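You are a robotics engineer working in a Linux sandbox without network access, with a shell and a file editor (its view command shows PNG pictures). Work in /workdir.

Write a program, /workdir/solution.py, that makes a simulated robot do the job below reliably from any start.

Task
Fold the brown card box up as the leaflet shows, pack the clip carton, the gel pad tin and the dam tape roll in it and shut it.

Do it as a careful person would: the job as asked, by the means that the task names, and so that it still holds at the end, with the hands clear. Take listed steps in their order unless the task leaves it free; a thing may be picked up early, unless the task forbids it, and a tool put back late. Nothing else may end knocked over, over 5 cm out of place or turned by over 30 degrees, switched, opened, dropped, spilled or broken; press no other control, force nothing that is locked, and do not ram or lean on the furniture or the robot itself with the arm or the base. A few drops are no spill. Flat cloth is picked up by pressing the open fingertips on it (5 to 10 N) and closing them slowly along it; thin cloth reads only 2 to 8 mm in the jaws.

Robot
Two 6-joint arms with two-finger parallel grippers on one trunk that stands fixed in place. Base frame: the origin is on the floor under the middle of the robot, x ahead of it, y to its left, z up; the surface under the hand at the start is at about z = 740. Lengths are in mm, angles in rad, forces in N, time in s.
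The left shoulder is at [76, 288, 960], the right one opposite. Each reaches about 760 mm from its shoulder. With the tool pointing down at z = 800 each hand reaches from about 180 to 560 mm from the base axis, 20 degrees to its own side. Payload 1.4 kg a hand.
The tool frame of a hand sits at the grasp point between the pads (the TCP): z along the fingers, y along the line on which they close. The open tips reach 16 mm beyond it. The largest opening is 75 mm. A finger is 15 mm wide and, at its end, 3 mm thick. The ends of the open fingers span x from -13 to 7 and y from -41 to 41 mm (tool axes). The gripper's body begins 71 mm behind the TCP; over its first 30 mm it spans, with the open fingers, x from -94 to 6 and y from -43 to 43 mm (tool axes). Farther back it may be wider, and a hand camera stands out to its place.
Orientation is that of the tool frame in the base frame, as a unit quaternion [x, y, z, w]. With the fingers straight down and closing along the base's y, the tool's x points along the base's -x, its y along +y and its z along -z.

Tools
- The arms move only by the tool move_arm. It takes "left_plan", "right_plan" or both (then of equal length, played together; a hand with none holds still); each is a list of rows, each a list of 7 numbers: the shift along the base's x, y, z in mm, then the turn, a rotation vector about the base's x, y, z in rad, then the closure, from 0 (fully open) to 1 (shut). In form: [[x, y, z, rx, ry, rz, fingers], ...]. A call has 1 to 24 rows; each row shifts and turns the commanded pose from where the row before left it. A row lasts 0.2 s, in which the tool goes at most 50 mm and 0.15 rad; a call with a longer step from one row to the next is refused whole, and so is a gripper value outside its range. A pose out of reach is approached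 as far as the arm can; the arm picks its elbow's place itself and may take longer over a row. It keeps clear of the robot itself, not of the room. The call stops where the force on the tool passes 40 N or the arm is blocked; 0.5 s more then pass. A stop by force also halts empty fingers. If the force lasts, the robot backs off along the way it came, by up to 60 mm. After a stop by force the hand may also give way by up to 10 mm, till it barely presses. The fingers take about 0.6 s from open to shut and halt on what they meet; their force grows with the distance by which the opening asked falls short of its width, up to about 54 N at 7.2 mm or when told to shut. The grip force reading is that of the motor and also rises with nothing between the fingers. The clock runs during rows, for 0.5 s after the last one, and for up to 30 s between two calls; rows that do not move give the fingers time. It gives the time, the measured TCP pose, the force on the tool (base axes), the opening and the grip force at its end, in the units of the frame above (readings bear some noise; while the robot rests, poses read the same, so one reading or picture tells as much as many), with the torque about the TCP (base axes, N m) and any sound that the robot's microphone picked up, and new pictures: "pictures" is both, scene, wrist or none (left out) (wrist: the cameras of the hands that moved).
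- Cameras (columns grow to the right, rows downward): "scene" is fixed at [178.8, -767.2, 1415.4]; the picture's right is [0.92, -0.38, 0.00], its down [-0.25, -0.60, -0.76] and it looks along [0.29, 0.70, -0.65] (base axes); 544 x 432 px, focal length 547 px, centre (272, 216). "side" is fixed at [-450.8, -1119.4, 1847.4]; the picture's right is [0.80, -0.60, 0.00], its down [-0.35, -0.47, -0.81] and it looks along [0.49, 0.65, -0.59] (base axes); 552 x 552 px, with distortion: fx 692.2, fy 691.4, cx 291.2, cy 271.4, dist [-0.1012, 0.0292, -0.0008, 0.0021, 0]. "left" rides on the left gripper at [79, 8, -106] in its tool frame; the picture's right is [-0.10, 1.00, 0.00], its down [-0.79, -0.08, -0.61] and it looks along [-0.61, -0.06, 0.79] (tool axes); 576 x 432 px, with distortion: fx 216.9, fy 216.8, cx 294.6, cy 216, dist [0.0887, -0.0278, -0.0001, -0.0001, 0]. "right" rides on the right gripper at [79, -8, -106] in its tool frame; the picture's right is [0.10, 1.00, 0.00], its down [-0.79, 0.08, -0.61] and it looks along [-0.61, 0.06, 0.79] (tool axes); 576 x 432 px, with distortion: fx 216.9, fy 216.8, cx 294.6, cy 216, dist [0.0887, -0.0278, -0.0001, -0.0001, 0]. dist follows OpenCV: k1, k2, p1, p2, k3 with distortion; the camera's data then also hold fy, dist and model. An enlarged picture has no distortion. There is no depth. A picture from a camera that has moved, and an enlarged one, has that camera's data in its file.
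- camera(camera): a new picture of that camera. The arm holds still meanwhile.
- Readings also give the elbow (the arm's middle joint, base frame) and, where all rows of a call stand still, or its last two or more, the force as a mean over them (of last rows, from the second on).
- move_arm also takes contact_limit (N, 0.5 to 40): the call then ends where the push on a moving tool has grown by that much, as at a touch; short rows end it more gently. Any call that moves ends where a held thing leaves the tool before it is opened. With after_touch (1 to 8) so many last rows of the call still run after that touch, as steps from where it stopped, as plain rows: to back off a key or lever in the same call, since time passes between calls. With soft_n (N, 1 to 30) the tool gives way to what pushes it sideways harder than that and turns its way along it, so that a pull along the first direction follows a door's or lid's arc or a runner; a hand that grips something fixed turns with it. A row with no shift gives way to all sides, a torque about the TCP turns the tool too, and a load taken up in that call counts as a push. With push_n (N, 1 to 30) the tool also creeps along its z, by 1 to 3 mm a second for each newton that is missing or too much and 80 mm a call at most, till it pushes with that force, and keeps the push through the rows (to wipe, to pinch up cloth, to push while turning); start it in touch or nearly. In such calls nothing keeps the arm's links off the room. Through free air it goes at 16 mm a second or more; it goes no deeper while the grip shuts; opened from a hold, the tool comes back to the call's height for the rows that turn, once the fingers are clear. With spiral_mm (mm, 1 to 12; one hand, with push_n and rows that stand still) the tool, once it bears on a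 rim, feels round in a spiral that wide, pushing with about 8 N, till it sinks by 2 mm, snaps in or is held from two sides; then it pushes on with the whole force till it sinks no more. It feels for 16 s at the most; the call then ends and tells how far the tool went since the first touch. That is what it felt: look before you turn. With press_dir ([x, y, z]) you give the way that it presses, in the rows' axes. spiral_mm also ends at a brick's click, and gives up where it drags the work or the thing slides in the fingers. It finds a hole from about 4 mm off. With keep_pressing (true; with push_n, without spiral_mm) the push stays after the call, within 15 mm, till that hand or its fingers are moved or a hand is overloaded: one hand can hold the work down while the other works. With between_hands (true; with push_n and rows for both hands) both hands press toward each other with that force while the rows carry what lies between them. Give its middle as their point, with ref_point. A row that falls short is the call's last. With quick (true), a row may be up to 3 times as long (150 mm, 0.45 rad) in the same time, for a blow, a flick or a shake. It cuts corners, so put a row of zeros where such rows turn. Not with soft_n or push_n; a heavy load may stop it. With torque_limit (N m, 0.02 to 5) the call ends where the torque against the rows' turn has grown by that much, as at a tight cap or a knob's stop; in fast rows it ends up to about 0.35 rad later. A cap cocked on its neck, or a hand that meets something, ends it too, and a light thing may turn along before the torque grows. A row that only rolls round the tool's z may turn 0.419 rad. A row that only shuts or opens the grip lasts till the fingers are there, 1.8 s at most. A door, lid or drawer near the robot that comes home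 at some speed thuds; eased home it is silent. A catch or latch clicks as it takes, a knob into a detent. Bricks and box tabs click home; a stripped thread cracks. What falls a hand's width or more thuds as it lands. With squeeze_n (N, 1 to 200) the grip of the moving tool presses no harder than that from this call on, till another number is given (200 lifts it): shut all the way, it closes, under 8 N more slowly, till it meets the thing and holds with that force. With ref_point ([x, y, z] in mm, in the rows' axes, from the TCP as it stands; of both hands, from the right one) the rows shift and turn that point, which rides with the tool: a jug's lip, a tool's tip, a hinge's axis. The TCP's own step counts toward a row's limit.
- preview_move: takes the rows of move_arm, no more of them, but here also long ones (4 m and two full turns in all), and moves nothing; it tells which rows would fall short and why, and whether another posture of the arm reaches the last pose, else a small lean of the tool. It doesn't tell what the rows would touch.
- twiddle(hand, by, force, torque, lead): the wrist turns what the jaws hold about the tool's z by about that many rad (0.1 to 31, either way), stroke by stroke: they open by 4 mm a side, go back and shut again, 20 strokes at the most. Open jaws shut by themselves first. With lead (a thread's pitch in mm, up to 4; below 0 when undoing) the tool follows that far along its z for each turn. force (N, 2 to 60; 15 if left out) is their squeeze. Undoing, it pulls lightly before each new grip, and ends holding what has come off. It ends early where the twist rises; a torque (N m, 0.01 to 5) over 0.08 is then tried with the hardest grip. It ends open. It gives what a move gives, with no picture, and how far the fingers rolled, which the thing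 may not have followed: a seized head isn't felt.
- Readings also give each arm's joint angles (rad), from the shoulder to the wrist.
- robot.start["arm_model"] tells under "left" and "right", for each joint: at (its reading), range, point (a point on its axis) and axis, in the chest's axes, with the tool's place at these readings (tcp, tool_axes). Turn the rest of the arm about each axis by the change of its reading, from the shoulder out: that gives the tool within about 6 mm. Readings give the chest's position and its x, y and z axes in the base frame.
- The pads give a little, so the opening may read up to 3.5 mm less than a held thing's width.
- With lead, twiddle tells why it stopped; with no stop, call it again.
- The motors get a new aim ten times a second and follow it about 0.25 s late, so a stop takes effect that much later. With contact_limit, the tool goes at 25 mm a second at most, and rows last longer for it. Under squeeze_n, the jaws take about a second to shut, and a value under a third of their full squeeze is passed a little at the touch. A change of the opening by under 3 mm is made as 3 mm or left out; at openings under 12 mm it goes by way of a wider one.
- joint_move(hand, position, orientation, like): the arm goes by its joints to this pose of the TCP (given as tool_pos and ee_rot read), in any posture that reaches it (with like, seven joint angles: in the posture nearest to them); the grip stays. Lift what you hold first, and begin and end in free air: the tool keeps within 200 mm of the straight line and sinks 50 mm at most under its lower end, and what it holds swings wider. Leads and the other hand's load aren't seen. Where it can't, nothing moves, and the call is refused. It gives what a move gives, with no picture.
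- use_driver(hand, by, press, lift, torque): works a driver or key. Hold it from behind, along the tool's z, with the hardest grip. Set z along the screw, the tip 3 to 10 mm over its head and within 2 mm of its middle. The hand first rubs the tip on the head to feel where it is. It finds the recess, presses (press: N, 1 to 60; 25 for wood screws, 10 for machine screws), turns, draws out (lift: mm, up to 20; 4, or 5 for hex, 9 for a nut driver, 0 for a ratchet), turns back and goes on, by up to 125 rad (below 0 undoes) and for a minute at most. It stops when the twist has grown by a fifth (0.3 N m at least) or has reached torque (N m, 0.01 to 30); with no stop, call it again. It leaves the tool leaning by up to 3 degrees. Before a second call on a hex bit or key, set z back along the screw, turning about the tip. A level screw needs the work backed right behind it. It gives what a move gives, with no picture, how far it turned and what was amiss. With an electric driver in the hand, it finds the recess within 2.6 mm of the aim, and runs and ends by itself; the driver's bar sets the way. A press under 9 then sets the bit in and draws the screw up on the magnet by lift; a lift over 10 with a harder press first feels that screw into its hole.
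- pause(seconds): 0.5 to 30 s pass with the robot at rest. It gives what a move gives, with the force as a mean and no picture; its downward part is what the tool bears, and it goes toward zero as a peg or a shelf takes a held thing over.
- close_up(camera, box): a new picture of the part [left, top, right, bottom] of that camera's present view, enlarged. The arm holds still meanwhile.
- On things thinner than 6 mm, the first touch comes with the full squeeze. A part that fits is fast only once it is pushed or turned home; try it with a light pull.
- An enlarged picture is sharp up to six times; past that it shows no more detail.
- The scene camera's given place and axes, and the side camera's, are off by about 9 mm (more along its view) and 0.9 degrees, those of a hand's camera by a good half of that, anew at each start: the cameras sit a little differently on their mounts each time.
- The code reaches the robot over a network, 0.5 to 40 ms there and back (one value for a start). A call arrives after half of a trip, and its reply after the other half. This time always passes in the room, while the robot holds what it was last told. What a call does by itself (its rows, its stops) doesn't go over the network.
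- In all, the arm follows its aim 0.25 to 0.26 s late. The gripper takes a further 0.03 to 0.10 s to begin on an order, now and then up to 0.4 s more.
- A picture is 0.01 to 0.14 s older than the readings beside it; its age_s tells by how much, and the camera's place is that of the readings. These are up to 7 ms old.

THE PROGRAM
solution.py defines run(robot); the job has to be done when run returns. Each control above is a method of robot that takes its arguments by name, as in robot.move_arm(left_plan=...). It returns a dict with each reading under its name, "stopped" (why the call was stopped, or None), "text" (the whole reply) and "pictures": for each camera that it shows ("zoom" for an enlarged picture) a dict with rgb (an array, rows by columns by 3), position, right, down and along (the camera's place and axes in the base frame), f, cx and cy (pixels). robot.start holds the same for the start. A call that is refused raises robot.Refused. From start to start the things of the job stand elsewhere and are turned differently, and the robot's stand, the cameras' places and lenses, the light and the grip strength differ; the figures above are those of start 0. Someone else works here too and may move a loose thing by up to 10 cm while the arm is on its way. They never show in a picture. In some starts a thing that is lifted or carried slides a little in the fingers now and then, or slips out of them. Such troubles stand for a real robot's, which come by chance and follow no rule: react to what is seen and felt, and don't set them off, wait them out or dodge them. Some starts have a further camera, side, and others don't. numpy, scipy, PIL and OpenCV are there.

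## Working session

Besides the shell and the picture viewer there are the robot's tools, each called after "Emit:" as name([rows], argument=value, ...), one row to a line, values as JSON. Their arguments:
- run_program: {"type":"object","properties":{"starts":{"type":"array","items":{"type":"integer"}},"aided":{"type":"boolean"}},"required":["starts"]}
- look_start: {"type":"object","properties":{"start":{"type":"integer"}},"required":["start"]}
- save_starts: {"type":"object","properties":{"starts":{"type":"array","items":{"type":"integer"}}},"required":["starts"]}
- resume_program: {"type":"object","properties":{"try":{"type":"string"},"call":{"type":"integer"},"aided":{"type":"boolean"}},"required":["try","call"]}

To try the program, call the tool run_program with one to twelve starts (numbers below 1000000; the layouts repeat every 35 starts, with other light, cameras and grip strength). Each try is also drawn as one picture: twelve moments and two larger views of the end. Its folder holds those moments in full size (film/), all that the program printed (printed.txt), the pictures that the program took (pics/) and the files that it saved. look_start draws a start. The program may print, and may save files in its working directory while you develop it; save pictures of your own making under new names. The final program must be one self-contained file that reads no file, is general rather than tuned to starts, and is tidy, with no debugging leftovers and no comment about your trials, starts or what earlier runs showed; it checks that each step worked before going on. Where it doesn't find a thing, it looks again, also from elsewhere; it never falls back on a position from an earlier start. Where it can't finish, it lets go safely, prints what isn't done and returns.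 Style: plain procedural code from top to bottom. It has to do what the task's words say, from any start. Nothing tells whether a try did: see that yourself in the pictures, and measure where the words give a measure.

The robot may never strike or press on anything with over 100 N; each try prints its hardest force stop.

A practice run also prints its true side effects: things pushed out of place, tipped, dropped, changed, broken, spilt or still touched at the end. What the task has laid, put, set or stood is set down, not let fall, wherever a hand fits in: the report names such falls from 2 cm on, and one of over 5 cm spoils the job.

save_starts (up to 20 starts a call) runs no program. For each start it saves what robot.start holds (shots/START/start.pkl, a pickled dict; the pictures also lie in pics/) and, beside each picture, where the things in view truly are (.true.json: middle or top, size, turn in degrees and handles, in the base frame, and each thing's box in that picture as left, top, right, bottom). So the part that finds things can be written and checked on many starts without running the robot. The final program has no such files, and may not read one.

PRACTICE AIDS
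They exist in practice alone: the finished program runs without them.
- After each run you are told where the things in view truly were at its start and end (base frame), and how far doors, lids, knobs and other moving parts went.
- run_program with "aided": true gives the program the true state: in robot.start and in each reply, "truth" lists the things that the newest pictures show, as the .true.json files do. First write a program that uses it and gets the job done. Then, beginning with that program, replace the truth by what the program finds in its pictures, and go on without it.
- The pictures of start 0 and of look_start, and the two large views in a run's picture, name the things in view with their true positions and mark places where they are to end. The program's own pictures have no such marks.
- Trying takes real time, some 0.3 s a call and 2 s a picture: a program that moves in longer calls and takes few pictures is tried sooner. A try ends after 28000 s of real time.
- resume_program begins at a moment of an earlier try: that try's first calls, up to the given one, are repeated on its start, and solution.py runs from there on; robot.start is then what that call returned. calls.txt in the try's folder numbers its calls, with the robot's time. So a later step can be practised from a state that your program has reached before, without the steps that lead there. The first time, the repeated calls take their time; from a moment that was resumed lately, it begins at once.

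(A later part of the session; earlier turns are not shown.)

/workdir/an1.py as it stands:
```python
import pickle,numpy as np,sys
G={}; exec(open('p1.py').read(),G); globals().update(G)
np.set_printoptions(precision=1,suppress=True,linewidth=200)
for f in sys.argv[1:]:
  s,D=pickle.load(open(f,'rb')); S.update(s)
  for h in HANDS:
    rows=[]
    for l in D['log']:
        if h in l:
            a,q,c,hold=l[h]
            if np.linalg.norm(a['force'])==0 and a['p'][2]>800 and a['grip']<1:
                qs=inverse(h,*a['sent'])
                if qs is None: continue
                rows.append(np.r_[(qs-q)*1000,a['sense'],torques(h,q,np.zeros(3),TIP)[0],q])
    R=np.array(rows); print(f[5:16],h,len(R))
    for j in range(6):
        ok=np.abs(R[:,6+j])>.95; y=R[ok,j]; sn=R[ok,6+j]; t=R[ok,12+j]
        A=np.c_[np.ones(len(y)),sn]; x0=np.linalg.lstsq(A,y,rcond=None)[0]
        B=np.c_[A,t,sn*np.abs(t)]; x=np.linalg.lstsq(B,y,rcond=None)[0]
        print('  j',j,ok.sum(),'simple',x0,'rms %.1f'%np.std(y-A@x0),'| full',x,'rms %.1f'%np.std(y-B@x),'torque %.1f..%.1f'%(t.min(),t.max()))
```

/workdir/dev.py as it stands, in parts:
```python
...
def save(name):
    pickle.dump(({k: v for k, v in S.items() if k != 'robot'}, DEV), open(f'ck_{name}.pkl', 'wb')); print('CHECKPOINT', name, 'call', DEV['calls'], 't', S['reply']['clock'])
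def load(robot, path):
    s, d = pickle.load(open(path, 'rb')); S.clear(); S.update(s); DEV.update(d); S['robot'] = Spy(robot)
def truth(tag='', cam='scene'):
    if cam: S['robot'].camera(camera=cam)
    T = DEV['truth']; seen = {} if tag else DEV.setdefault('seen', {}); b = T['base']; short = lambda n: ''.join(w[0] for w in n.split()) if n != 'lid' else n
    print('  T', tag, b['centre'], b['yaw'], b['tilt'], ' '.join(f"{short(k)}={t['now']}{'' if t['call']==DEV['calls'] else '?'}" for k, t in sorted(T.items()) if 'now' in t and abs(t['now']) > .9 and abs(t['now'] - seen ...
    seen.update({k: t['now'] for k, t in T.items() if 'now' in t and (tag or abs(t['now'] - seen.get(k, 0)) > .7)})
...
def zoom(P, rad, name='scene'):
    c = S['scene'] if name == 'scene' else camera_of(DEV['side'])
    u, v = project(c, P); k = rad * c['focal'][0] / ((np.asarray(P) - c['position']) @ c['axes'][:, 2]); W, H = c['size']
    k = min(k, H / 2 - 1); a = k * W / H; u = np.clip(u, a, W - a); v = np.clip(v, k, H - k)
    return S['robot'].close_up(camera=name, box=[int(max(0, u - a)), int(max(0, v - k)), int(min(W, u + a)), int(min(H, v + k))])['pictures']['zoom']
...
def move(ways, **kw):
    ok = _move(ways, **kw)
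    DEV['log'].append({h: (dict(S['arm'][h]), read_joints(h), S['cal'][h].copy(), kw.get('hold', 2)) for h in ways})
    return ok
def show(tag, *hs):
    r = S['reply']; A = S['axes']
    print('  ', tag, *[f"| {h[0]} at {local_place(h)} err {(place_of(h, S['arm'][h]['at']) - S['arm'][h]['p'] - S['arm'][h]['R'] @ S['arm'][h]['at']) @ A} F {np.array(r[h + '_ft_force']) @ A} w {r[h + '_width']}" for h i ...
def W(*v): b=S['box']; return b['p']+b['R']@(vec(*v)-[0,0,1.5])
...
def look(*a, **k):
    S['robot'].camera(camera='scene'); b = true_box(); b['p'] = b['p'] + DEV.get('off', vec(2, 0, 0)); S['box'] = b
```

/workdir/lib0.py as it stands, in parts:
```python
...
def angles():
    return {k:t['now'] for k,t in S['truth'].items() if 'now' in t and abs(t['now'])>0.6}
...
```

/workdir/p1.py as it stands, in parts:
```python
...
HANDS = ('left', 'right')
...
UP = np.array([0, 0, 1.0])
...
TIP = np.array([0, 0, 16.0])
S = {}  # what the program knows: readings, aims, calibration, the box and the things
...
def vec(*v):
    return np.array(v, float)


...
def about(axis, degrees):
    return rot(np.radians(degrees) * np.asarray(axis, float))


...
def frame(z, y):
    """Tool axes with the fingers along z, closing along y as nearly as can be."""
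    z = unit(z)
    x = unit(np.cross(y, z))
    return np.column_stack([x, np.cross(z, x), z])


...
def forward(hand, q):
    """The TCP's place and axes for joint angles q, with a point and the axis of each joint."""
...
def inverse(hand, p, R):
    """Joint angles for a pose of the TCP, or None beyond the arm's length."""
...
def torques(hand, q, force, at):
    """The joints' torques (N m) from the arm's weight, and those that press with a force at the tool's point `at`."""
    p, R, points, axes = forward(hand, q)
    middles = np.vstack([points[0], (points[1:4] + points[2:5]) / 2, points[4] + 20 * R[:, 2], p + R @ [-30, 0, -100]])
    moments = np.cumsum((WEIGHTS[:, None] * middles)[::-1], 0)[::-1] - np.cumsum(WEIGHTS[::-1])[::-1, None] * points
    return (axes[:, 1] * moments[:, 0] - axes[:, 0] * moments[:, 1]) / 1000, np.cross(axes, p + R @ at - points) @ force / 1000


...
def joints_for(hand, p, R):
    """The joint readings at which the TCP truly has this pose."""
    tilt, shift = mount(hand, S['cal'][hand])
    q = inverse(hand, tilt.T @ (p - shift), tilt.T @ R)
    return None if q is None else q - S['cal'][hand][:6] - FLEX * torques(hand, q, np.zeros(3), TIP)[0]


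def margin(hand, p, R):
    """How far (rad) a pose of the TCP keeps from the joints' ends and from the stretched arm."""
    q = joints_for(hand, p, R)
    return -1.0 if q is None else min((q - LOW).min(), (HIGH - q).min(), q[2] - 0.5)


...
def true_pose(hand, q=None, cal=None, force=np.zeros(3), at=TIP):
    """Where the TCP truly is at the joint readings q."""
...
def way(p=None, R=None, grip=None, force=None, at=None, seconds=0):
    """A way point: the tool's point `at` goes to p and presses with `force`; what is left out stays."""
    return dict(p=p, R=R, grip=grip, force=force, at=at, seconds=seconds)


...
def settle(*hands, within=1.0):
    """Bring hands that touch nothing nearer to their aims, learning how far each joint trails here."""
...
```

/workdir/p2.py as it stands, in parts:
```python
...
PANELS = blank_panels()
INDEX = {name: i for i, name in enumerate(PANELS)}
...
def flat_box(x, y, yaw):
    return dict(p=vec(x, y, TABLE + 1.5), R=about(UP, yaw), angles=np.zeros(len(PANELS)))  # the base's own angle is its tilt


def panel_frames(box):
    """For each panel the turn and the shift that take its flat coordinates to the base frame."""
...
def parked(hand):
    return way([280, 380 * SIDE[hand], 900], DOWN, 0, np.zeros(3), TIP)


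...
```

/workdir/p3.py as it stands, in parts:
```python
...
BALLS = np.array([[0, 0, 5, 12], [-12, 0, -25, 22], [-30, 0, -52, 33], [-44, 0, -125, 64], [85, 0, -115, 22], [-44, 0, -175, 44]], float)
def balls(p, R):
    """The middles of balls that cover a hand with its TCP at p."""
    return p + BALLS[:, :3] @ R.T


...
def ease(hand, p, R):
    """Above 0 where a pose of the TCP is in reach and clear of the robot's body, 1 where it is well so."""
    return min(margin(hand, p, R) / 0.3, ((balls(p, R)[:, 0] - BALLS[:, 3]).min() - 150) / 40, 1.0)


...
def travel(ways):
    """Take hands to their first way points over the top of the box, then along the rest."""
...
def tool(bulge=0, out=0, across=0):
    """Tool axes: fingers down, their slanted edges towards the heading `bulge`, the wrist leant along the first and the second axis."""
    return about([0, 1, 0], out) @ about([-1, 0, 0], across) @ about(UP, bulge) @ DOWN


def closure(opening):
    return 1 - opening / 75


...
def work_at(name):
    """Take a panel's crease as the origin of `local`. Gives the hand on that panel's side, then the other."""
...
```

```bash
cd /workdir; cat > an2.py <<'E'
import pickle,numpy as np,sys,itertools
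G={}; exec(''.join(open(f).read() for f in ('p1.py','p2.py','p3.py','p4.py')),G); globals().update(G)
np.set_printoptions(precision=2,suppress=True,linewidth=200)
s,D=pickle.load(open('runs/055_start12/ck_preflap.pkl','rb')); S.update(s)
S['cal']={h:np.zeros(17) for h in HANDS}
A=S['box']['angles'].copy(); A[0]=0
def M(h,p,R): return min(margin(h,p,R)/0.3,((balls(p,R)[:, 0] - BALLS[:, 3]).min() - 150) / 40,3)
for name,s in (('left lid wing',-1),('right lid wing',1)):
  i=INDEX[name]; out=[]; face=-s
  for lam,first in itertools.product((0,10,20),(0,15,25) if s<0 else (0,)):
    R0=frame([-s*np.sin(np.radians(lam)),-np.cos(np.radians(lam)),0],[0,0,face]); pt=vec(116*s,220,0)
    for b0,b1 in ((38,38),(38,55),(38,70)):
        P=[]
        for a in np.linspace(first,153,6):
            bx=flat_box(0,0,0); bx['angles']=A.copy(); bx['angles'][i]=a; b=b0+(b1-b0)*(a-first)/(153-first); bx['angles'][INDEX['back wall']]=b; bx['angles'][INDEX['lid']]=0.7*(b-38)
            T,t=[x[i] for x in panel_frames(bx)]; P.append((t+T@pt,T@R0))
        P.append((P[0][0]-40*P[0][1][:,2],P[0][1])); P.append((P[3][0]-50*P[3][1][:,2],P[3][1]))
        for x,y,yaw in itertools.product((365,385,405,425),(-130,-100,-70),(0,10,20,30)):
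            Y=about(UP,yaw); E=[M('left',Y@p+[x,y,0],Y@R) for p,R in P]
            out.append((min(E),lam,b1,first,x,y,yaw,np.array(E)))
  for o in sorted(out,key=lambda o:-o[0])[:10]: print(name,*o[1:])
  pickle.dump(out,open(f'/tmp/w{s}.pkl','wb'))
a,b=[pickle.load(open(f'/tmp/w{s}.pkl','rb')) for s in (-1,1)]
best={}
for k,o in enumerate((a,b)):
    for r in o: best.setdefault(r[4:7],[(-9,),(-9,)]); best[r[4:7]][k]=max(best[r[4:7]][k],r[:4])
for k,v in sorted(best.items(),key=lambda kv:-min(kv[1])[0])[:25]: print(k,np.array(v).ravel())
E
python an2.py
```

```text
left lid wing 10 38 25 425 -130 0 [0.97 1.65 2.63 2.97 2.65 2.34 0.7  2.86]
left lid wing 10 55 25 425 -130 0 [0.97 1.65 2.63 2.56 1.78 1.28 0.7  2.02]
left lid wing 0 38 25 385 -130 0 [0.46 0.99 1.76 2.46 2.5  2.14 0.37 2.42]
left lid wing 0 55 25 385 -130 0 [0.46 0.99 1.76 2.62 2.5  2.14 0.37 2.62]
left lid wing 10 38 25 405 -130 0 [0.48 1.15 2.13 3.   2.68 2.35 0.32 2.89]
left lid wing 10 38 25 405 -100 0 [0.48 1.15 2.13 2.91 2.61 2.31 0.32 2.8 ]
left lid wing 10 55 25 405 -130 0 [0.48 1.15 2.13 2.7  1.96 1.51 0.32 2.14]
left lid wing 10 55 25 405 -100 0 [0.48 1.15 2.13 2.72 2.03 1.6  0.32 2.13]
left lid wing 10 38 25 425 -100 0 [0.64 1.65 2.63 2.88 2.59 2.31 0.29 2.78]
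left lid wing 10 55 25 425 -100 0 [0.64 1.65 2.63 2.59 1.86 1.4  0.29 2.01]
right lid wing 10 55 0 385 -130 30 [2.52 3.   3.   3.   3.   2.38 2.38 2.66]
right lid wing 10 55 0 405 -130 30 [2.5  3.   3.   3.   2.91 2.65 2.37 2.56]
right lid wing 10 55 0 425 -130 30 [2.49 3.   3.   2.89 2.81 2.53 2.36 2.45]
right lid wing 0 55 0 405 -130 30 [2.52 3.   3.   3.   3.   2.43 2.33 3.  ]
right lid wing 0 55 0 425 -130 30 [2.83 3.   3.   3.   3.   2.32 2.62 3.  ]
right lid wing 0 55 0 405 -100 30 [2.49 3.   3.   3.   3.   2.25 2.35 3.  ]
right lid wing 10 55 0 385 -100 30 [2.38 3.   3.   3.   3.   2.38 2.25 2.68]
right lid wing 10 55 0 405 -100 30 [2.37 3.   3.   3.   3.   2.49 2.25 2.6 ]
right lid wing 10 55 0 425 -100 30 [2.36 3.   3.   2.97 2.94 2.37 2.25 2.5 ]
right lid wing 10 55 0 425 -70 30 [2.25 2.96 3.   3.   3.   2.19 2.16 2.51]
(385, -130, 0) [ 0.37  0.   55.   25.    0.29  0.   55.    0.  ]
(425, -130, 10) [ 0.22  0.   55.   25.    1.07 10.   55.    0.  ]
(425, -100, 10) [ 0.22  0.   55.   25.    0.89 10.   55.    0.  ]
(425, -70, 10) [ 0.22  0.   70.   25.    0.7  10.   55.    0.  ]
(405, -130, 0) [ 0.32 10.   55.   25.    0.19  0.   55.    0.  ]
(425, -130, 0) [ 0.7  10.   55.   25.    0.11  0.   55.    0.  ]
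(405, -100, 0) [ 0.32 10.   55.   25.   -0.    0.   55.    0.  ]
(365, -130, 0) [-0.04  0.   70.   25.    0.66 10.   55.    0.  ]
(365, -100, 0) [-0.04  0.   70.   25.    0.48 10.   55.    0.  ]
(425, -100, 0) [ 0.29 10.   55.   25.   -0.09  0.   55.    0.  ]
(405, -70, 0) [-0.1  10.   55.   25.    0.35  0.   70.    0.  ]
(385, -100, 0) [-0.18 10.   55.   25.    0.17  0.   70.    0.  ]
(385, -70, 0) [-0.18 10.   55.   25.    0.54  0.   70.    0.  ]
(405, -130, 10) [-0.28  0.   55.   25.    1.17 10.   55.    0.  ]
(405, -100, 10) [-0.28  0.   70.   25.    0.99 10.   55.    0.  ]
(405, -70, 10) [-0.28  0.   70.   25.    0.8  10.   55.    0.  ]
(425, -70, 0) [ 0.24 20.   55.   25.   -0.3   0.   55.    0.  ]
(365, -70, 0) [-0.68 10.   70.   25.    0.64  0.   70.    0.  ]
(385, -130, 10) [-0.78  0.   70.   25.    1.27 10.   55.    0.  ]
(385, -100, 10) [-0.78  0.   70.   25.    1.1  10.   55.    0.  ]
(385, -70, 10) [-0.78  0.   70.   25.    0.9  10.   55.    0.  ]
(425, -130, 20) [-0.86  0.   55.   25.    1.91 20.   38.    0.  ]
(425, -100, 20) [-0.86  0.   70.   25.    1.65 20.   38.    0.  ]
(425, -70, 20) [-0.86  0.   70.   25.    1.43 10.   55.    0.  ]
(365, -130, 10) [-1.28  0.   70.   25.    1.39 10.   55.    0.  ]
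```

```bash
cd /workdir; cat > p5.py <<'E'


def changed(box, **angles):
    new = dict(box, angles=box['angles'].copy())
    for name, angle in angles.items():
        new['angles'][INDEX[name.replace('_', ' ')]] = angle
    return new


def pose_on(box, name, point, R):
    """Where a point and axes of the flat blank lie on their panel."""
    turn, shift = (part[INDEX[name]] for part in panel_frames(box))
    return shift + turn @ point, turn @ R


def on_front(box, lean=15):
    return pose_on(box, 'base', vec(0, -65.5, 37), tool(0, -lean))


def take_front(hand):
    p, R = on_front(S['box'])
    travel({hand: way(p - 45 * R[:, 2], R, closure(44), at=np.zeros(3))})
    settle(hand, within=2)
    move({hand: way(p)}, speed=60)
    move({hand: way(grip=1)}, hold=4)


def carry_box(hand, x, y, yaw):
    """Set the tray that the hand holds by its front wall level, and slide it to a place."""
    box = S['box']
    level = [changed(box, base=a) for a in np.linspace(box['angles'][0], 0, 5)[1:]] * int(box['angles'][0] > 0)
    S['box'] = dict(flat_box(x, y, yaw), angles=changed(box, base=0)['angles'])
    move({hand: [way(*on_front(b)) for b in level] + [way(force=-3 * UP), way(*on_front(S['box'])), way(force=-12 * UP)]}, speed=80, turn=0.5)
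    settle(hand, within=2) if False else None


def let_go(hand, opening=34, back=60):
    arm = S['arm'][hand]
    move({hand: [way(force=np.zeros(3)), way(grip=closure(opening), seconds=0.8), way(arm['p'] - back * arm['R'][:, 2], at=np.zeros(3))]})


def fold_wing(name, first, lean=10, top=153):
    """Take a wing by its faces from the lid's end, and turn it well past the right angle."""
    hand, box, s = 'left', S['box'], np.sign(PANELS[name][3][0][0])
    point, R = vec(116 * s, 220, 0), about(UP, -lean * s) @ frame([0, -1, 0], [0, 0, -s])
    wall, lid, now = (box['angles'][INDEX[n]] for n in ('back wall', 'lid', name))

    def turned(angle):
        part = np.clip((angle - now - first) / 90, 0, 1)
        return pose_on(changed(box, back_wall=wall + 12 * part, lid=lid + 8 * part, **{name: angle}), name, point, R)

    p, turn = turned(now)[0], turned(now + first)[1]
    travel({hand: way(p - 45 * turn[:, 2], turn, closure(56), at=np.zeros(3))})
    settle(hand, within=2)
    move({hand: way(p)}, speed=60); truth(cam=hand); show('at', hand)
    move({hand: way(grip=1)}, hold=4); truth(cam=None); show('grip', hand)
    for part in np.array_split(np.linspace(now + first, top, 12), 3):
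        move({hand: [way(*turned(angle)) for angle in part]}, turn=0.6); truth(cam=None); show(round(part[-1]), hand, 'right')
    zoom(p, 150)
    S['robot'].pause(seconds=7); truth(cam=None)
    move({hand: [way(*turned(angle)) for angle in np.linspace(top, 94, 5)[1:]]}, turn=0.6); truth(cam=None)
    move({hand: way(*pose_on(changed(box, lid=lid + 4, **{name: 94}), name, point, R))}); truth(cam=None)
    let_go(hand, 30); truth(cam=hand)
    S['box'] = changed(box, lid=lid + 4, **{name: 92})
E
cat > x4.py <<'E'
def run(robot):
    load(robot,'/workdir/runs/055_start12/ck_preflap.pkl'); work_at('back wall')
    take_front('right'); truth('took',cam=None); show('took','right')
    carry_box('right',440,-150,5); show('carried','right'); b=S['box']; look(); print(b['p'],S['box']['p']); truth('carried'); save('wing1')
    fold_wing('left lid wing',25); truth('wing1')
    carry_box('right',400,-120,20); b=S['box']; look(); print(b['p'],S['box']['p']); truth('carried'); save('wing2')
    fold_wing('right lid wing',0); truth('wing2')
    carry_box('right',365,-30,0); let_go('right'); travel({h:parked(h) for h in HANDS}); look(); truth('preshut'); zoom(W(0,80,50),200); save('preshut')
E
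./mk.sh p1.py p2.py p3.py p4.py p5.py dev.py x4.py; python dry.py -v
```

```text
dry ok!! line 1027 take_front ['r m=-0.12 x=173 c=18'] gap=221 [array([351., -65., 890.])]
   the right hand does not reach [351. -65. 903.]
!! line 1029 take_front ['r m=-0.01 x=219 c=18'] gap=229 [array([362., -93., 857.])]
   the right hand does not reach [354. -72. 882.]
   line 1030 take_front ['r m=0.14 x=228 c=4'] gap=253 [array([362., -93., 857.])]
   line 1038 carry_box ['r m=0.31 x=228 c=4'] gap=274 [array([ 446., -215.,  778.])]
   line 1058 fold_wing ['l m=0.36 x=164 c=23'] gap=232 [array([299.,  55., 870.])]
   line 1060 fold_wing ['l m=0.38 x=172 c=18'] gap=211 [array([308.,  24., 839.])]
   line 1061 fold_wing ['l m=0.42 x=180 c=12'] gap=211 [array([308.,  24., 839.])]
   line 1063 fold_wing ['l m=0.43 x=184 c=14'] gap=161 [array([328.,  -8., 871.])]
   line 1063 fold_wing ['l m=0.63 x=238 c=28'] gap=104 [array([357., -30., 883.])]
   line 1063 fold_wing ['l m=0.51 x=290 c=28'] gap=98 [array([377., -18., 876.])]
   line 1066 fold_wing ['l m=0.51 x=289 c=31'] gap=99 [array([349., -26., 882.])]
   line 1067 fold_wing ['l m=0.93 x=284 c=25'] gap=132 [array([347.,  -1., 868.])]
   line 1044 let_go ['l m=0.89 x=282 c=25'] gap=148 [array([345.,  34., 917.])]
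   line 1038 carry_box ['r m=1.13 x=295 c=4'] gap=147 [array([ 422., -182.,  778.])]
   line 1058 fold_wing ['l m=0.69 x=282 c=22'] gap=152 [array([444., 121., 875.])]
   line 1060 fold_wing ['l m=0.72 x=331 c=28'] gap=197 [array([447.,  89., 844.])]
   line 1061 fold_wing ['l m=0.74 x=334 c=13'] gap=197 [array([447.,  89., 844.])]
   line 1063 fold_wing ['l m=0.68 x=334 c=13'] gap=156 [array([451.,  54., 872.])]
   line 1063 fold_wing ['l m=0.48 x=349 c=26'] gap=83 [array([434.,  13., 887.])]
   line 1063 fold_wing ['l m=0.51 x=277 c=28'] gap=81 [array([404.,  20., 879.])]
   line 1066 fold_wing ['l m=0.50 x=284 c=31'] gap=81 [array([436.,  14., 887.])]
   line 1067 fold_wing ['l m=0.68 x=345 c=25'] gap=100 [array([424.,  48., 872.])]
   line 1044 let_go ['l m=0.85 x=334 c=25'] gap=132 [array([412.,  78., 922.])]
   line 1038 carry_box ['r m=1.08 x=231 c=4'] gap=95 [array([365., -96., 778.])]
   line 1044 let_go ['r m=0.94 x=216 c=4'] gap=85 [array([349., -96., 836.])]
   line 1143 run ['l m=0.29 x=173 c=24', 'r m=0.34 x=173 c=55'] gap=75 [array([280., 380., 916.]), array([ 280., -380.,  916.])]
```

```bash
cd /workdir; cat > an3.py <<'E'
import pickle,numpy as np,sys,itertools
G={}; exec(''.join(open(f).read() for f in ('p1.py','p2.py','p3.py','p4.py','p5.py')),G); globals().update(G)
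np.set_printoptions(precision=2,suppress=True,linewidth=200)
s,D=pickle.load(open('runs/055_start12/ck_preflap.pkl','rb')); S.update(s)
S['cal']={h:np.zeros(17) for h in HANDS}
for h in HANDS:
  for u in (0,-30,30):
   for lean in (0,15,30,45):
    E=[]
    for tilt,back in ((46,45),(46,0),(25,0),(0,0)):
        p,R=pose_on(changed(flat_box(365,-75,0),base=tilt),'base',vec(u,-65.5,37),tool(0,-lean)); E.append(ease(h,p-back*R[:,2],R))
        if back: q=joints_for(h,p-back*R[:,2],R)
    print(h,u,lean,np.array(E),q)
E
python an3.py
```

```text
left 0 0 [ 1.    1.    1.   -3.33] [-0.56  0.53  1.75  0.35 -0.66 -0.74]
left 0 15 [1.   1.   1.   0.28] [-0.64  0.34  2.07 -0.02 -0.42 -0.92]
left 0 30 [0.98 1.   1.   1.  ] [-0.76  0.23  2.3  -0.32 -0.12 -1.05]
left 0 45 [0.49 1.   1.   1.  ] [-0.91  0.22  2.44 -0.57  0.25 -1.13]
left -30 0 [ 1.    1.    1.   -3.33] [-0.6   0.44  1.89  0.27 -0.64 -0.79]
left -30 15 [0.99 1.   1.   1.  ] [-0.69  0.26  2.18 -0.07 -0.39 -0.96]
left -30 30 [0.23 0.8  0.8  0.8 ] [-0.83  0.16  2.39 -0.34 -0.06 -1.09]
left -30 45 [-0.26  0.54  0.54  0.54] [-1.    0.17  2.51 -0.57  0.32 -1.17]
left 30 0 [ 1.    1.    1.   -3.33] [-0.53  0.62  1.59  0.44 -0.68 -0.7 ]
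left 30 15 [ 1.    1.    1.   -3.33] [-0.59  0.42  1.95  0.03 -0.46 -0.88]
left 30 30 [1. 1. 1. 1.] [-0.7   0.3   2.2  -0.29 -0.16 -1.01]
left 30 45 [1. 1. 1. 1.] [-0.84  0.28  2.36 -0.56  0.18 -1.09]
right 0 0 [-3.33 -3.33  0.9   1.  ] None
right 0 15 [-1.44 -0.4   1.    1.  ] [ 0.92  1.22  0.48  1.97 -0.67  0.99]
right 0 30 [0.02 0.76 1.   1.  ] [ 1.    0.89  1.12  1.53 -0.85  0.96]
right 0 45 [0.49 1.   1.   1.  ] [ 1.09  0.7   1.52  1.16 -1.03  0.87]
right -30 0 [-3.33 -1.22  1.    1.  ] None
right -30 15 [-1.06 -0.24  1.    1.  ] [ 0.97  1.07  0.78  1.85 -0.65  1.04]
right -30 30 [-0.02  0.7   0.8   0.8 ] [ 1.06  0.84  1.22  1.54 -0.83  1.04]
right -30 45 [-0.26  0.54  0.54  0.54] [ 1.16  0.68  1.56  1.25 -1.01  1.  ]
right 30 0 [-3.33 -3.33  0.65  1.  ] None
right 30 15 [-3.33 -0.7   1.    1.  ] None
right 30 30 [0.02 0.79 1.   1.  ] [ 0.95  0.96  1.    1.53 -0.87  0.88]
right 30 45 [1. 1. 1. 1.] [ 1.02  0.72  1.48  1.08 -1.05  0.75]
```

```bash
cd /workdir; sed -i "s/def on_front(box, lean=15):/def on_front(box, lean=42):/; s/vec(0, -65.5, 37), tool(0, -lean)/vec(24, -65.5, 35), tool(0, -lean)/" p5.py; ./mk.sh p1.py p2.py p3.py p4.py p5.py dev.py x4.py; python dry.py
```

```text
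dry ok!! line 1030 take_front ['r m=0.58 x=224 c=-4'] gap=269 [array([386., -94., 855.])]
!! line 1038 carry_box ['r m=0.58 x=224 c=-4'] gap=289 [array([ 470., -213.,  776.])]
!! line 1038 carry_box ['r m=0.71 x=291 c=-8'] gap=153 [array([ 445., -173.,  776.])]
!! line 1038 carry_box ['r m=0.68 x=227 c=-4'] gap=109 [array([389., -96., 776.])]
!! line 1044 let_go ['r m=0.66 x=187 c=-4'] gap=109 [array([349., -96., 821.])]
```

Emit:
resume_program(try="055_start12", call=314, aided=true)

```text
start 12: the program crashed; ended at 620 s after 10 calls; force stops 1, the hardest at 40 N; side effects: none; picture: runs/058_start12/film.png
truly, at the start (base frame, mm): brown card box middle [316.0, -39.0, 741.0], turned -86.0 degrees; clip carton middle [433.0, -305.0, 750.0], turned 31.0 degrees; brown card box inside top [318.0, -39.0, 743.0], turned -86.0 degrees; gel pad tin middle [323.0, -341.0, 749.0], turned -97.0 degrees; dam tape roll middle [405.0, 160.0, 749.0], turned -166.0 degrees; brown card box left side middle [308.0, 72.0, 741.0], turned to 0.0 degrees (shut 90.0, open 0.0); brown card box left front ear middle [214.0, 65.0, 741.0], turned to -0.0 degrees (shut 90.0, open 0.0); brown card box front wall middle [223.0, -46.0, 741.0], turned to -0.0 degrees (shut 90.0, open 0.0); brown card box wall top middle [195.0, -48.0, 741.0], turned to -0.0 degrees (shut 90.0, open 0.0); brown card box inner wall middle [168.0, -50.0, 741.0], turned to -0.0 degrees (shut 90.0, open 0.0); brown card box left back ear middle [401.0, 78.0, 741.0], turned to 0.0 degrees (shut 90.0, open 0.0); brown card box back wall middle [410.0, -33.0, 741.0], turned to -0.0 degrees (shut 90.0, open 0.0); brown card box right side middle [324.0, -150.0, 741.0], turned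 to 0.0 degrees (shut 90.0, open 0.0); brown card box right front ear middle [229.0, -157.0, 741.0], turned to -0.0 degrees (shut 90.0, open 0.0); brown card box left lid wing middle [494.0, 74.0, 741.0], turned to 0.0 degrees (shut 90.0, open 0.0); brown card box right back ear middle [417.0, -143.0, 741.0], turned to 0.0 degrees (shut 90.0, open 0.0)
truly, at the end (base frame, mm): brown card box middle [372.0, -14.0, 741.0], turned 4.0 degrees; clip carton middle [433.0, -305.0, 750.0], turned 31.0 degrees; brown card box inside top [372.0, -12.0, 743.0], turned 4.0 degrees; gel pad tin middle [323.0, -341.0, 749.0], turned -97.0 degrees; dam tape roll middle [231.0, 260.0, 749.0], turned 80.0 degrees; brown card box front wall middle [376.0, -83.0, 766.0], turned to 89.4 degrees (shut 90.0, open 0.0); brown card box inner wall middle [376.0, -76.0, 766.0], turned to 90.1 degrees (shut 90.0, open 0.0); brown card box wall top middle [376.0, -80.0, 791.0], turned to 89.1 degrees (shut 90.0, open 0.0); brown card box right side middle [459.0, -9.0, 766.0], turned to 89.2 degrees (shut 90.0, open 0.0); brown card box left side middle [286.0, -20.0, 766.0], turned to 90.2 degrees (shut 90.0, open 0.0); brown card box lid flap middle [358.0, 202.0, 872.0], turned to 0.1 degrees (shut 90.0, open 0.0); brown card box right back ear middle [427.0, 57.0, 766.0], turned to 85.4 degrees (shut 90.0, open 0.0); brown card box left back ear middle [309.0, 47.0, 766.0], turned to 90.5 degrees (shut 90.0, open 0.0); brown card box back wall middle [366.0, 73.0, 758.0], turned to 41.3 degrees (shut 90.0, open 0.0); brown card box left lid wing middle [261.0, 135.0, 818.0], turned to 0.3 degrees (shut 90.0, open 0.0); brown card box lid middle [362.0, 140.0, 816.0], turned to 0.0 degrees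 (shut 90.0, open 0.0)
truly, parts that move: brown card box left side turns from 90 (shut) to 0 (open) degrees: 0 at the start, 0 to 90.2 on the way, 90.2 at the end; brown card box left front ear turns from 90 (shut) to 0 (open) degrees: -0 at the start, -0 to -0 on the way, -0 at the end; brown card box front wall turns from 90 (shut) to 0 (open) degrees: -0 at the start, -0 to 89.4 on the way, 89.4 at the end; brown card box wall top turns from 90 (shut) to 0 (open) degrees: -0 at the start, -0 to 89.2 on the way, 89.1 at the end; brown card box inner wall turns from 90 (shut) to 0 (open) degrees: -0 at the start, -0 to 90.1 on the way, 90.1 at the end; brown card box left back ear turns from 90 (shut) to 0 (open) degrees: 0 at the start, 0 to 90.5 on the way, 90.5 at the end; brown card box back wall turns from 90 (shut) to 0 (open) degrees: -0 at the start, -0 to 41.3 on the way, 41.3 at the end; brown card box right side turns from 90 (shut) to 0 (open) degrees: 0 at the start, 0 to 89.2 on the way, 89.2 at the end
  T took [372.0, -14.0, 741.0] 4.0 0 bw=41.3 fw=89.4 iw=90.1 lbe=90.5 lfe=89.6? ls=90.2 rbe=85.4 rfe=89.6? rs=89.2 wt=89.1
   took | r at [-77.1  22.  110.8] err [ 2.8 -2.  -2.9] F [-0.6 -1.6  2. ] w 0.0 gap 268
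   STOP 322 stopped in row 14 (right hand): the force on the tool passed its limit at 40 N (the readings are from after the stop); the commanded pose is now the measured one []
   carried | r at [-160.4   38.2   15.9] err [0. 0. 0.] F [-0.8  2.6 -2. ] w 0.0 gap 451
[ 440.  -150.   741.5] [373.8 -14.2 741.5]
  T carried [372.0, -14.0, 741.0] 4.0 0 bw=41.3 fw=89.4 iw=90.1 lbe=90.5 lfe=89.6? ls=90.2 rbe=85.4 rfe=89.6? rs=89.2 wt=89.1
CHECKPOINT wing1 call 324 t 620.2
Traceback (most recent call last):
  File "solution.py", line 1140, in run
    fold_wing('left lid wing',25); truth('wing1')
    ~~~~~~~~~^^^^^^^^^^^^^^^^^^^^
  File "solution.py", line 1058, in fold_wing
    travel({hand: way(p - 45 * turn[:, 2], turn, closure(56), at=np.zeros(3))})
    ~~~~~~^^^^^^^^^^^^^^^^^^^^^^^^^^^^^^^^^^^^^^^^^^^^^^^^^^^^^^^^^^^^^^^^^^^^^
  File "solution.py", line 654, in travel
    move(legs)
    ~~~~^^^^^^
  File "solution.py", line 1114, in move
    ok = _move(ways, **kw)
  File "solution.py", line 218, in move
    plan = {h: aims(h, path) for h, path in sample(ways, speed, turn).items()}
               ~~~~^^^^^^^^^
  File "solution.py", line 206, in aims
    raise Trouble(f'the {hand} hand does not reach {np.round(state["p"])}')
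<run_path>.Trouble: the left hand does not reach [239. 200. 922.]
```

View /workdir/runs/058_start12/film.png

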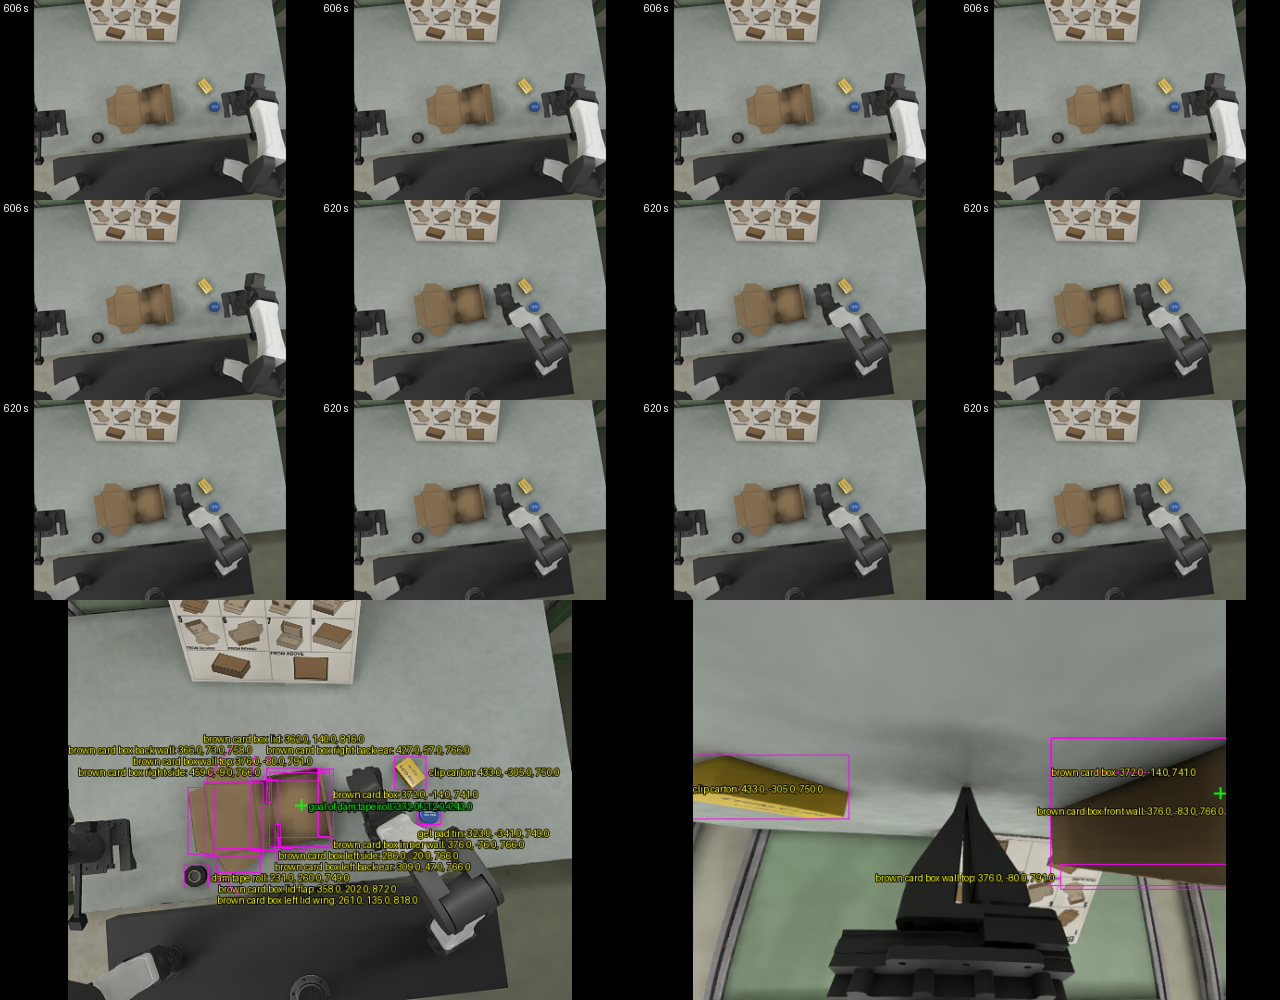

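```bash
cd /workdir; tail -12 runs/058_start12/calls.txt | cut -c1-200; python dry.py -v 2>&1 | head -4; ls runs/058_start12/film
```

```text
313 605.9 s camera
314 605.9 s camera
315 609.0 s move_arm
316 610.1 s move_arm
317 611.2 s move_arm
318 612.3 s move_arm
319 613.4 s move_arm
320 615.1 s move_arm
321 616.9 s move_arm
322 620.2 s move_arm
323 620.2 s camera
324 620.3 s camera
   line 1027 take_front ['r m=0.46 x=173 c=18'] gap=246 [array([356., -73., 881.])]
   line 1029 take_front ['r m=0.58 x=202 c=3'] gap=253 [array([386., -94., 855.])]
!! line 1030 take_front ['r m=0.58 x=224 c=-4'] gap=269 [array([386., -94., 855.])]
!! line 1038 carry_box ['r m=0.58 x=224 c=-4'] gap=289 [array([ 470., -213.,  776.])]
00_606s.png
01_606s.png
02_606s.png
03_606s.png
04_606s.png
05_620s.png
06_620s.png
07_620s.png
08_620s.png
09_620s.png
10_620s.png
11_620s.png
```

```bash
cd /workdir; ls runs/*/ck_* | tr '\n' ' '; echo; python an1.py runs/056_start12/ck_flap.pkl runs/027_start15/ck_p2.pkl
```

```text
runs/020_start15/ck_cal.pkl runs/020_start15/ck_end.pkl runs/020_start21/ck_cal.pkl runs/020_start7/ck_cal.pkl runs/021_start15/ck_cal.pkl runs/021_start15/ck_pose1.pkl runs/023_start12/ck_cal.pkl runs/025_start15/ck_p2.pkl runs/026_start15/ck_p2.pkl runs/027_start15/ck_p2.pkl runs/027_start15/ck_sides.pkl runs/033_start15/ck_sides.pkl runs/035_start12/ck_pried.pkl runs/039_start12/ck_pose2.pkl runs/039_start12/ck_sides.pkl runs/040_start12/ck_ears.pkl runs/041_start12/ck_ears.pkl runs/041_start12/ck_pose2.pkl runs/042_start12/ck_front.pkl runs/042_start12/ck_rolled.pkl runs/042_start12/ck_under.pkl runs/043_start12/ck_front.pkl runs/043_start12/ck_rolled.pkl runs/044_start12/ck_front.pkl runs/044_start12/ck_rolled.pkl runs/045_start12/ck_front.pkl runs/045_start12/ck_rolled.pkl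 runs/045_start12/ck_under.pkl runs/046_start12/ck_front.pkl runs/046_start12/ck_rolled.pkl runs/046_start12/ck_under.pkl runs/047_start12/ck_front.pkl runs/048_start12/ck_pinched.pkl runs/050_start12/ck_front.pkl runs/051_start12/ck_front.pkl runs/052_start12/ck_ears2.pkl runs/053_start12/ck_back.pkl runs/053_start12/ck_ears2.pkl runs/054_start12/ck_flap.pkl runs/054_start12/ck_preflap.pkl runs/054_start12/ck_prewing.pkl runs/054_start12/ck_wings.pkl runs/055_start12/ck_flap.pkl runs/055_start12/ck_preflap.pkl runs/056_start12/ck_flap.pkl runs/056_start12/ck_prewing.pkl runs/058_start12/ck_wing1.pkl 
056_start12 left 33
  j 0 30 simple [0.2 6. ] rms 4.8 | full [0.2 6.  0.  0. ] rms 4.8 torque 0.0..0.0
  j 1 32 simple [-1.4 13.9] rms 8.5 | full [ 2.4 -0.6 -0.5  2. ] rms 7.1 torque 2.8..12.0
  j 2 32 simple [-0.6 12.7] rms 10.8 | full [ 22.1 -20.   -4.6   7.1] rms 10.6 torque 2.4..5.1
  j 3 33 simple [-2.4 12.1] rms 8.2 | full [-0.8  6.5 -1.3 17.4] rms 7.8 torque -0.7..0.7
  j 4 25 simple [-1.4 10.3] rms 4.7 | full [ 0.7  7.3 -5.7 19.1] rms 4.4 torque -0.2..0.4
  j 5 31 simple [-2.2  9.2] rms 4.4 | full [ -2.6   9.8 156.9 -68.7] rms 3.5 torque -0.0..0.1
056_start12 right 36
  j 0 28 simple [0.  1.6] rms 4.8 | full [0.  1.6 0.  0. ] rms 4.8 torque 0.0..0.0
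  j 1 27 simple [-8.6 15.8] rms 12.7 | full [-18.1   4.7   1.4   1.6] rms 11.9 torque 2.6..12.0
  j 2 29 simple [-7.7  6.5] rms 16.1 | full [-39.3  14.4   6.7  -1.6] rms 16.0 torque 3.9..5.4
  j 3 29 simple [8.3 1.5] rms 12.7 | full [  8.7   0.4 -24.7  -2.3] rms 10.7 torque -0.5..0.8
  j 4 21 simple [-1.6 15.3] rms 6.2 | full [-3.2 12.6 -5.3 18.3] rms 6.0 torque -0.3..0.3
  j 5 28 simple [3.8 5.2] rms 8.5 | full [  4.1   3.8  36.1 123. ] rms 8.1 torque -0.1..0.0
027_start15 left 14
  j 0 14 simple [0.3 5.2] rms 3.3 | full [0.3 5.2 0.  0. ] rms 3.3 torque 0.0..0.0
  j 1 14 simple [-2.3 19.6] rms 4.9 | full [ 0.3  5.4 -0.4  2.3] rms 2.3 torque 3.0..11.7
  j 2 14 simple [-3.4 15.9] rms 4.0 | full [-5.9 12.2  0.6  0.9] rms 3.9 torque 2.4..5.3
  j 3 14 simple [-1.5 12.3] rms 4.0 | full [-0.5  8.2 -2.9  9.4] rms 3.4 torque -0.7..0.7
  j 4 13 simple [-1.  13.8] rms 2.9 | full [-0.3 11.4 -0.6 11.3] rms 2.6 torque -0.2..0.4
  j 5 14 simple [-0.  11.5] rms 3.0 | full [-0.3 11.1 21.8 30. ] rms 2.9 torque -0.0..0.1
027_start15 right 14
  j 0 13 simple [1.8 3.7] rms 2.2 | full [1.8 3.7 0.  0. ] rms 2.2 torque 0.0..0.0
  j 1 14 simple [-0.1 15.4] rms 2.8 | full [ 2.   9.8 -0.6  1. ] rms 2.5 torque 2.9..12.1
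  j 2 13 simple [ 1.6 12.1] rms 5.0 | full [-40.6  30.1   8.9  -3.4] rms 4.0 torque 3.9..5.2
  j 3 14 simple [-4.7 11.9] rms 6.0 | full [ -4.9  13.8 -19.5 -20.8] rms 5.7 torque -0.7..0.9
  j 4 14 simple [ 1.8 13.9] rms 2.7 | full [ 0.6 11.5 -0.2 11.8] rms 2.5 torque -0.4..0.2
  j 5 14 simple [ 1.8 12. ] rms 3.0 | full [  2.   12.4  -2.7 -22.9] rms 3.0 torque -0.1..0.0
```

```bash
cd /workdir; cat > an4.py <<'E'
import pickle,numpy as np,sys
G={}; exec(open('p1.py').read(),G); globals().update(G)
np.set_printoptions(precision=0,suppress=True,linewidth=200,formatter={'float':lambda v:f'{v:4.0f}'})
s,D=pickle.load(open(sys.argv[1],'rb')); S.update(s); h=sys.argv[2]
for k,l in enumerate(D['log']):
    if h in l:
        a,q,c,hold=l[h]
        if np.linalg.norm(a['force'])==0 and a['p'][2]>800:
            qs=inverse(h,*a['sent'])
            if qs is None: continue
            print(k,(qs-q)*1000,''.join('+' if v>.9 else '-' if v<-.9 else '0' for v in a['sense']),'tau %.0f'%torques(h,q,np.zeros(3),TIP)[0][1],'sent-read',a['sent'][0]-forward(h,q)[0],'err',true_pose(h,q,c)[0]-a['p'],a['p'])
E
python an4.py runs/058_start12/ck_wing1.pkl right
```

```text
0 [  -6    8   17  -12  -12  -13] -++--- tau 5 sent-read [  -4   -3   -5] err [   1   -0   -2] [ 280 -380  916]
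8 [   8    9  -11    3   19   -3] ++-++- tau 6 sent-read [   3    4    1] err [  -0   -1   -1] [ 311 -251  881]
9 [   1   19  -10    7   -9    7] ++-+0+ tau 11 sent-read [   0   -1   -7] err [  -0    3    2] [ 391   55  830]
10 [  -8  -18   13  -14   18  -13] --+-+- tau 6 sent-read [  -0   -1    5] err [  -0    1   -1] [ 383 -150  825]
11 [  -3   23  -22   19    7   -8] -+-+0- tau 12 sent-read [  -0   -1   -3] err [   0   -1    0] [ 471 -251  826]
12 [   3  -25   19  -16  -20  -11] +-+--- tau 8 sent-read [   1   -2    6] err [  -0    3   -2] [ 383 -137  884]
13 [   0   -8   15  -15   -3   12] +-+-0+ tau 3 sent-read [  -1   -1   -1] err [   1    1    2] [ 303 -145  884]
14 [ -10    5  -19   15  -15  -14] -+-+-- tau 5 sent-read [   1   -6    4] err [   0    2   -3] [ 280 -380  916]
25 [  -2  -17  -23   24   14    1] ---++- tau 8 sent-read [   2    4   10] err [   1   -1   -1] [ 350 -142  850]
34 [  -5  -22  -11    3  -11   -5] ---+0- tau 8 sent-read [   6   -3    6] err [   0   -0    0] [ 353 -194  843]
36 [ -12  -13    9    7  -15  -15] --++-- tau 5 sent-read [  -5   -5    2] err [  -2    3    0] [ 280 -380  916]
57 [   3  -25    6   -1   11    5] +--+0+ tau 7 sent-read [  -2    3    7] err [   4    2    3] [ 341  -85  858]
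66 [   1   -9  -19   12   -6    2] ---+-- tau 10 sent-read [   2    3    8] err [   1    0    5] [ 277   30  854]
67 [  -6   22  -21    2   -1  -12] -+-+-- tau 5 sent-read [   4   -4   -0] err [  -3    1    0] [ 280 -380  916]
88 [  -3  -20   -5    9   -4    2] +--+0+ tau 7 sent-read [   2   -1    7] err [   1    5    3] [ 359 -148  858]
89 [  -5    8  -19   12  -17   12] -+-+-+ tau 5 sent-read [   1   -4    3] err [  -0    1   -2] [ 280 -380  916]
100 [  -6  -18  -12   11    7   -3] ---++0 tau 9 sent-read [   4    1    9] err [   0    3    1] [ 316  -66  837]
106 [  -1  -25   16   -9    8  -12] 0--+0- tau 12 sent-read [   0    1    7] err [   3    2    5] [ 415  -69  838]
108 [   2  -18   21   -1  -12   -7] --++-- tau 5 sent-read [  -5   -0   -0] err [  -2   -1    2] [ 280 -380  916]
120 [   4  -10   -4    9   11    0] ---++- tau 8 sent-read [  -2    3    4] err [   5    0    5] [ 365 -140  850]
142 [   0    0    0    0    0    0] 000000 tau 10 sent-read [   0    0   -0] err [   0    0    0] [ 365  -57  850]
143 [   0    0    0    0    0    0] 000000 tau 10 sent-read [   0    0   -0] err [   0    0    0] [ 366  -57  848]
144 [   0    0    0    0    0    0] 000000 tau 10 sent-read [   0    0   -0] err [   0    0    0] [ 366  -57  847]
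145 [   0    0    0    0    0    0] 000000 tau 10 sent-read [   0    0   -0] err [   0    0    0] [ 366  -57  847]
146 [   0    0    0    0    0    0] 000000 tau 10 sent-read [   0    0   -0] err [   0    0    0] [ 366  -57  847]
147 [   0    0    0    0    0    0] 000000 tau 10 sent-read [   0    0   -0] err [   0    0    0] [ 366  -57  847]
148 [   0    0    0    0    0    0] 000000 tau 10 sent-read [   0    0   -0] err [   0    0    0] [ 366  -57  847]
149 [  -0  -27  -46   25   -0    7] ---+0- tau 10 sent-read [   3    3   21] err [  -1   -4  -10] [ 366  -57  947]
151 [   4  -24   -1   15  -20    7] -++--- tau 5 sent-read [  -3   -1    6] err [   0   -2  -13] [ 280 -380  916]
152 [   4   -4   21  -43   -1    7] +++-+0 tau 10 sent-read [   2    4   -4] err [  -7   -3   -6] [ 366  -59  814]
153 [  -4  -31   15  -45  -25    7] --+--0 tau 10 sent-read [  11    3    7] err [  -6   -4   -6] [ 366  -59  814]
154 [   2  -44  -16  -15  -21   14] +----+ tau 10 sent-read [  12    8   20] err [   2    2   -5] [ 366  -59  814]
155 [  -5  -45   14   14    0   17] --++++ tau 10 sent-read [  -1   -2   14] err [  -2   -1   -5] [ 366  -59  814]
156 [  -6  -43    9   17    2   20] --++++ tau 10 sent-read [  -0   -2   15] err [  -2   -2   -5] [ 366  -59  814]
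157 [  -5    1   19  -27   -0   16] -++-++ tau 10 sent-read [   0   -1   -5] err [  -1   -1   -0] [ 366  -59  808]
163 [  -3  -30  -48   31    1   15] 0--+++ tau 10 sent-read [   5    4   22] err [  -3   -4   -9] [ 360  -63  900]
164 [   7  -27  -41   32  -14   10] -0-+-- tau 5 sent-read [   6   -2   16] err [  -4   -3  -10] [ 280 -380  916]
165 [  -4   -0  -47   25   -1   21] ++--++ tau 8 sent-read [  10    3   11] err [  -5    3  -11] [ 367  -76  875]
166 [  11   -7    9  -13  -39   24] +++-0+ tau 9 sent-read [   1   -0   -3] err [  -5   -1   -7] [ 367  -70  811]
186 [  11  -45  -26   34  -41   27] +--+-+ tau 8 sent-read [   3    1   18] err [  -0    1   -9] [ 361  -67  902]
187 [   6  -48   -3   14  -26    7] --+--- tau 5 sent-read [  -1   -3   12] err [   0   -1  -11] [ 280 -380  916]
196 [  -7  -40  -42   52   -2    4] ---++- tau 9 sent-read [   6   -0   25] err [  -3    1  -12] [ 369  -15  912]
198 [  -2  -38  -19   21  -24    8] --+--- tau 5 sent-read [   2   -5   13] err [  -2    1  -12] [ 280 -380  916]
199 [  -2  -38  -20   21  -24    8] --+--- tau 5 sent-read [   2   -5   13] err [  -2    1  -13] [ 280 -380  916]
209 [   1  -35  -25   22  -23   10] --+--- tau 5 sent-read [   3   -4   14] err [  -4    1  -13] [ 280 -380  916]
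210 [   1   -3   11   12  -45   18] +++--+ tau 9 sent-read [   2   -6    4] err [  -3    6  -12] [ 356  -73  881]
211 [  -4  -39  -17   30  -46   18] ---+-+ tau 9 sent-read [   7   -2   23] err [  -1    2  -10] [ 356  -73  881]
212 [  -4  -37    7   28  -45   20] --++-+ tau 9 sent-read [   3   -7   17] err [  -3   -1   -5] [ 356  -73  881]
213 [  -3  -34  -20   27  -46   16] ---+-+ tau 9 sent-read [   7   -1   21] err [  -2    0   -3] [ 356  -73  881]
214 [  -3  -33  -25   29  -44   13] ---+-+ tau 9 sent-read [   7    0   22] err [  -2    0   -3] [ 356  -73  881]
215 [  -9    4    8   -5  -25  -15] -++-0- tau 9 sent-read [   3   -7    0] err [  -2    3   -3] [ 386  -94  855]
216 [  -8    3    7   -4  -25  -10] -++-0- tau 9 sent-read [   3   -6    1] err [  -2    3   -3] [ 386  -94  855]
```

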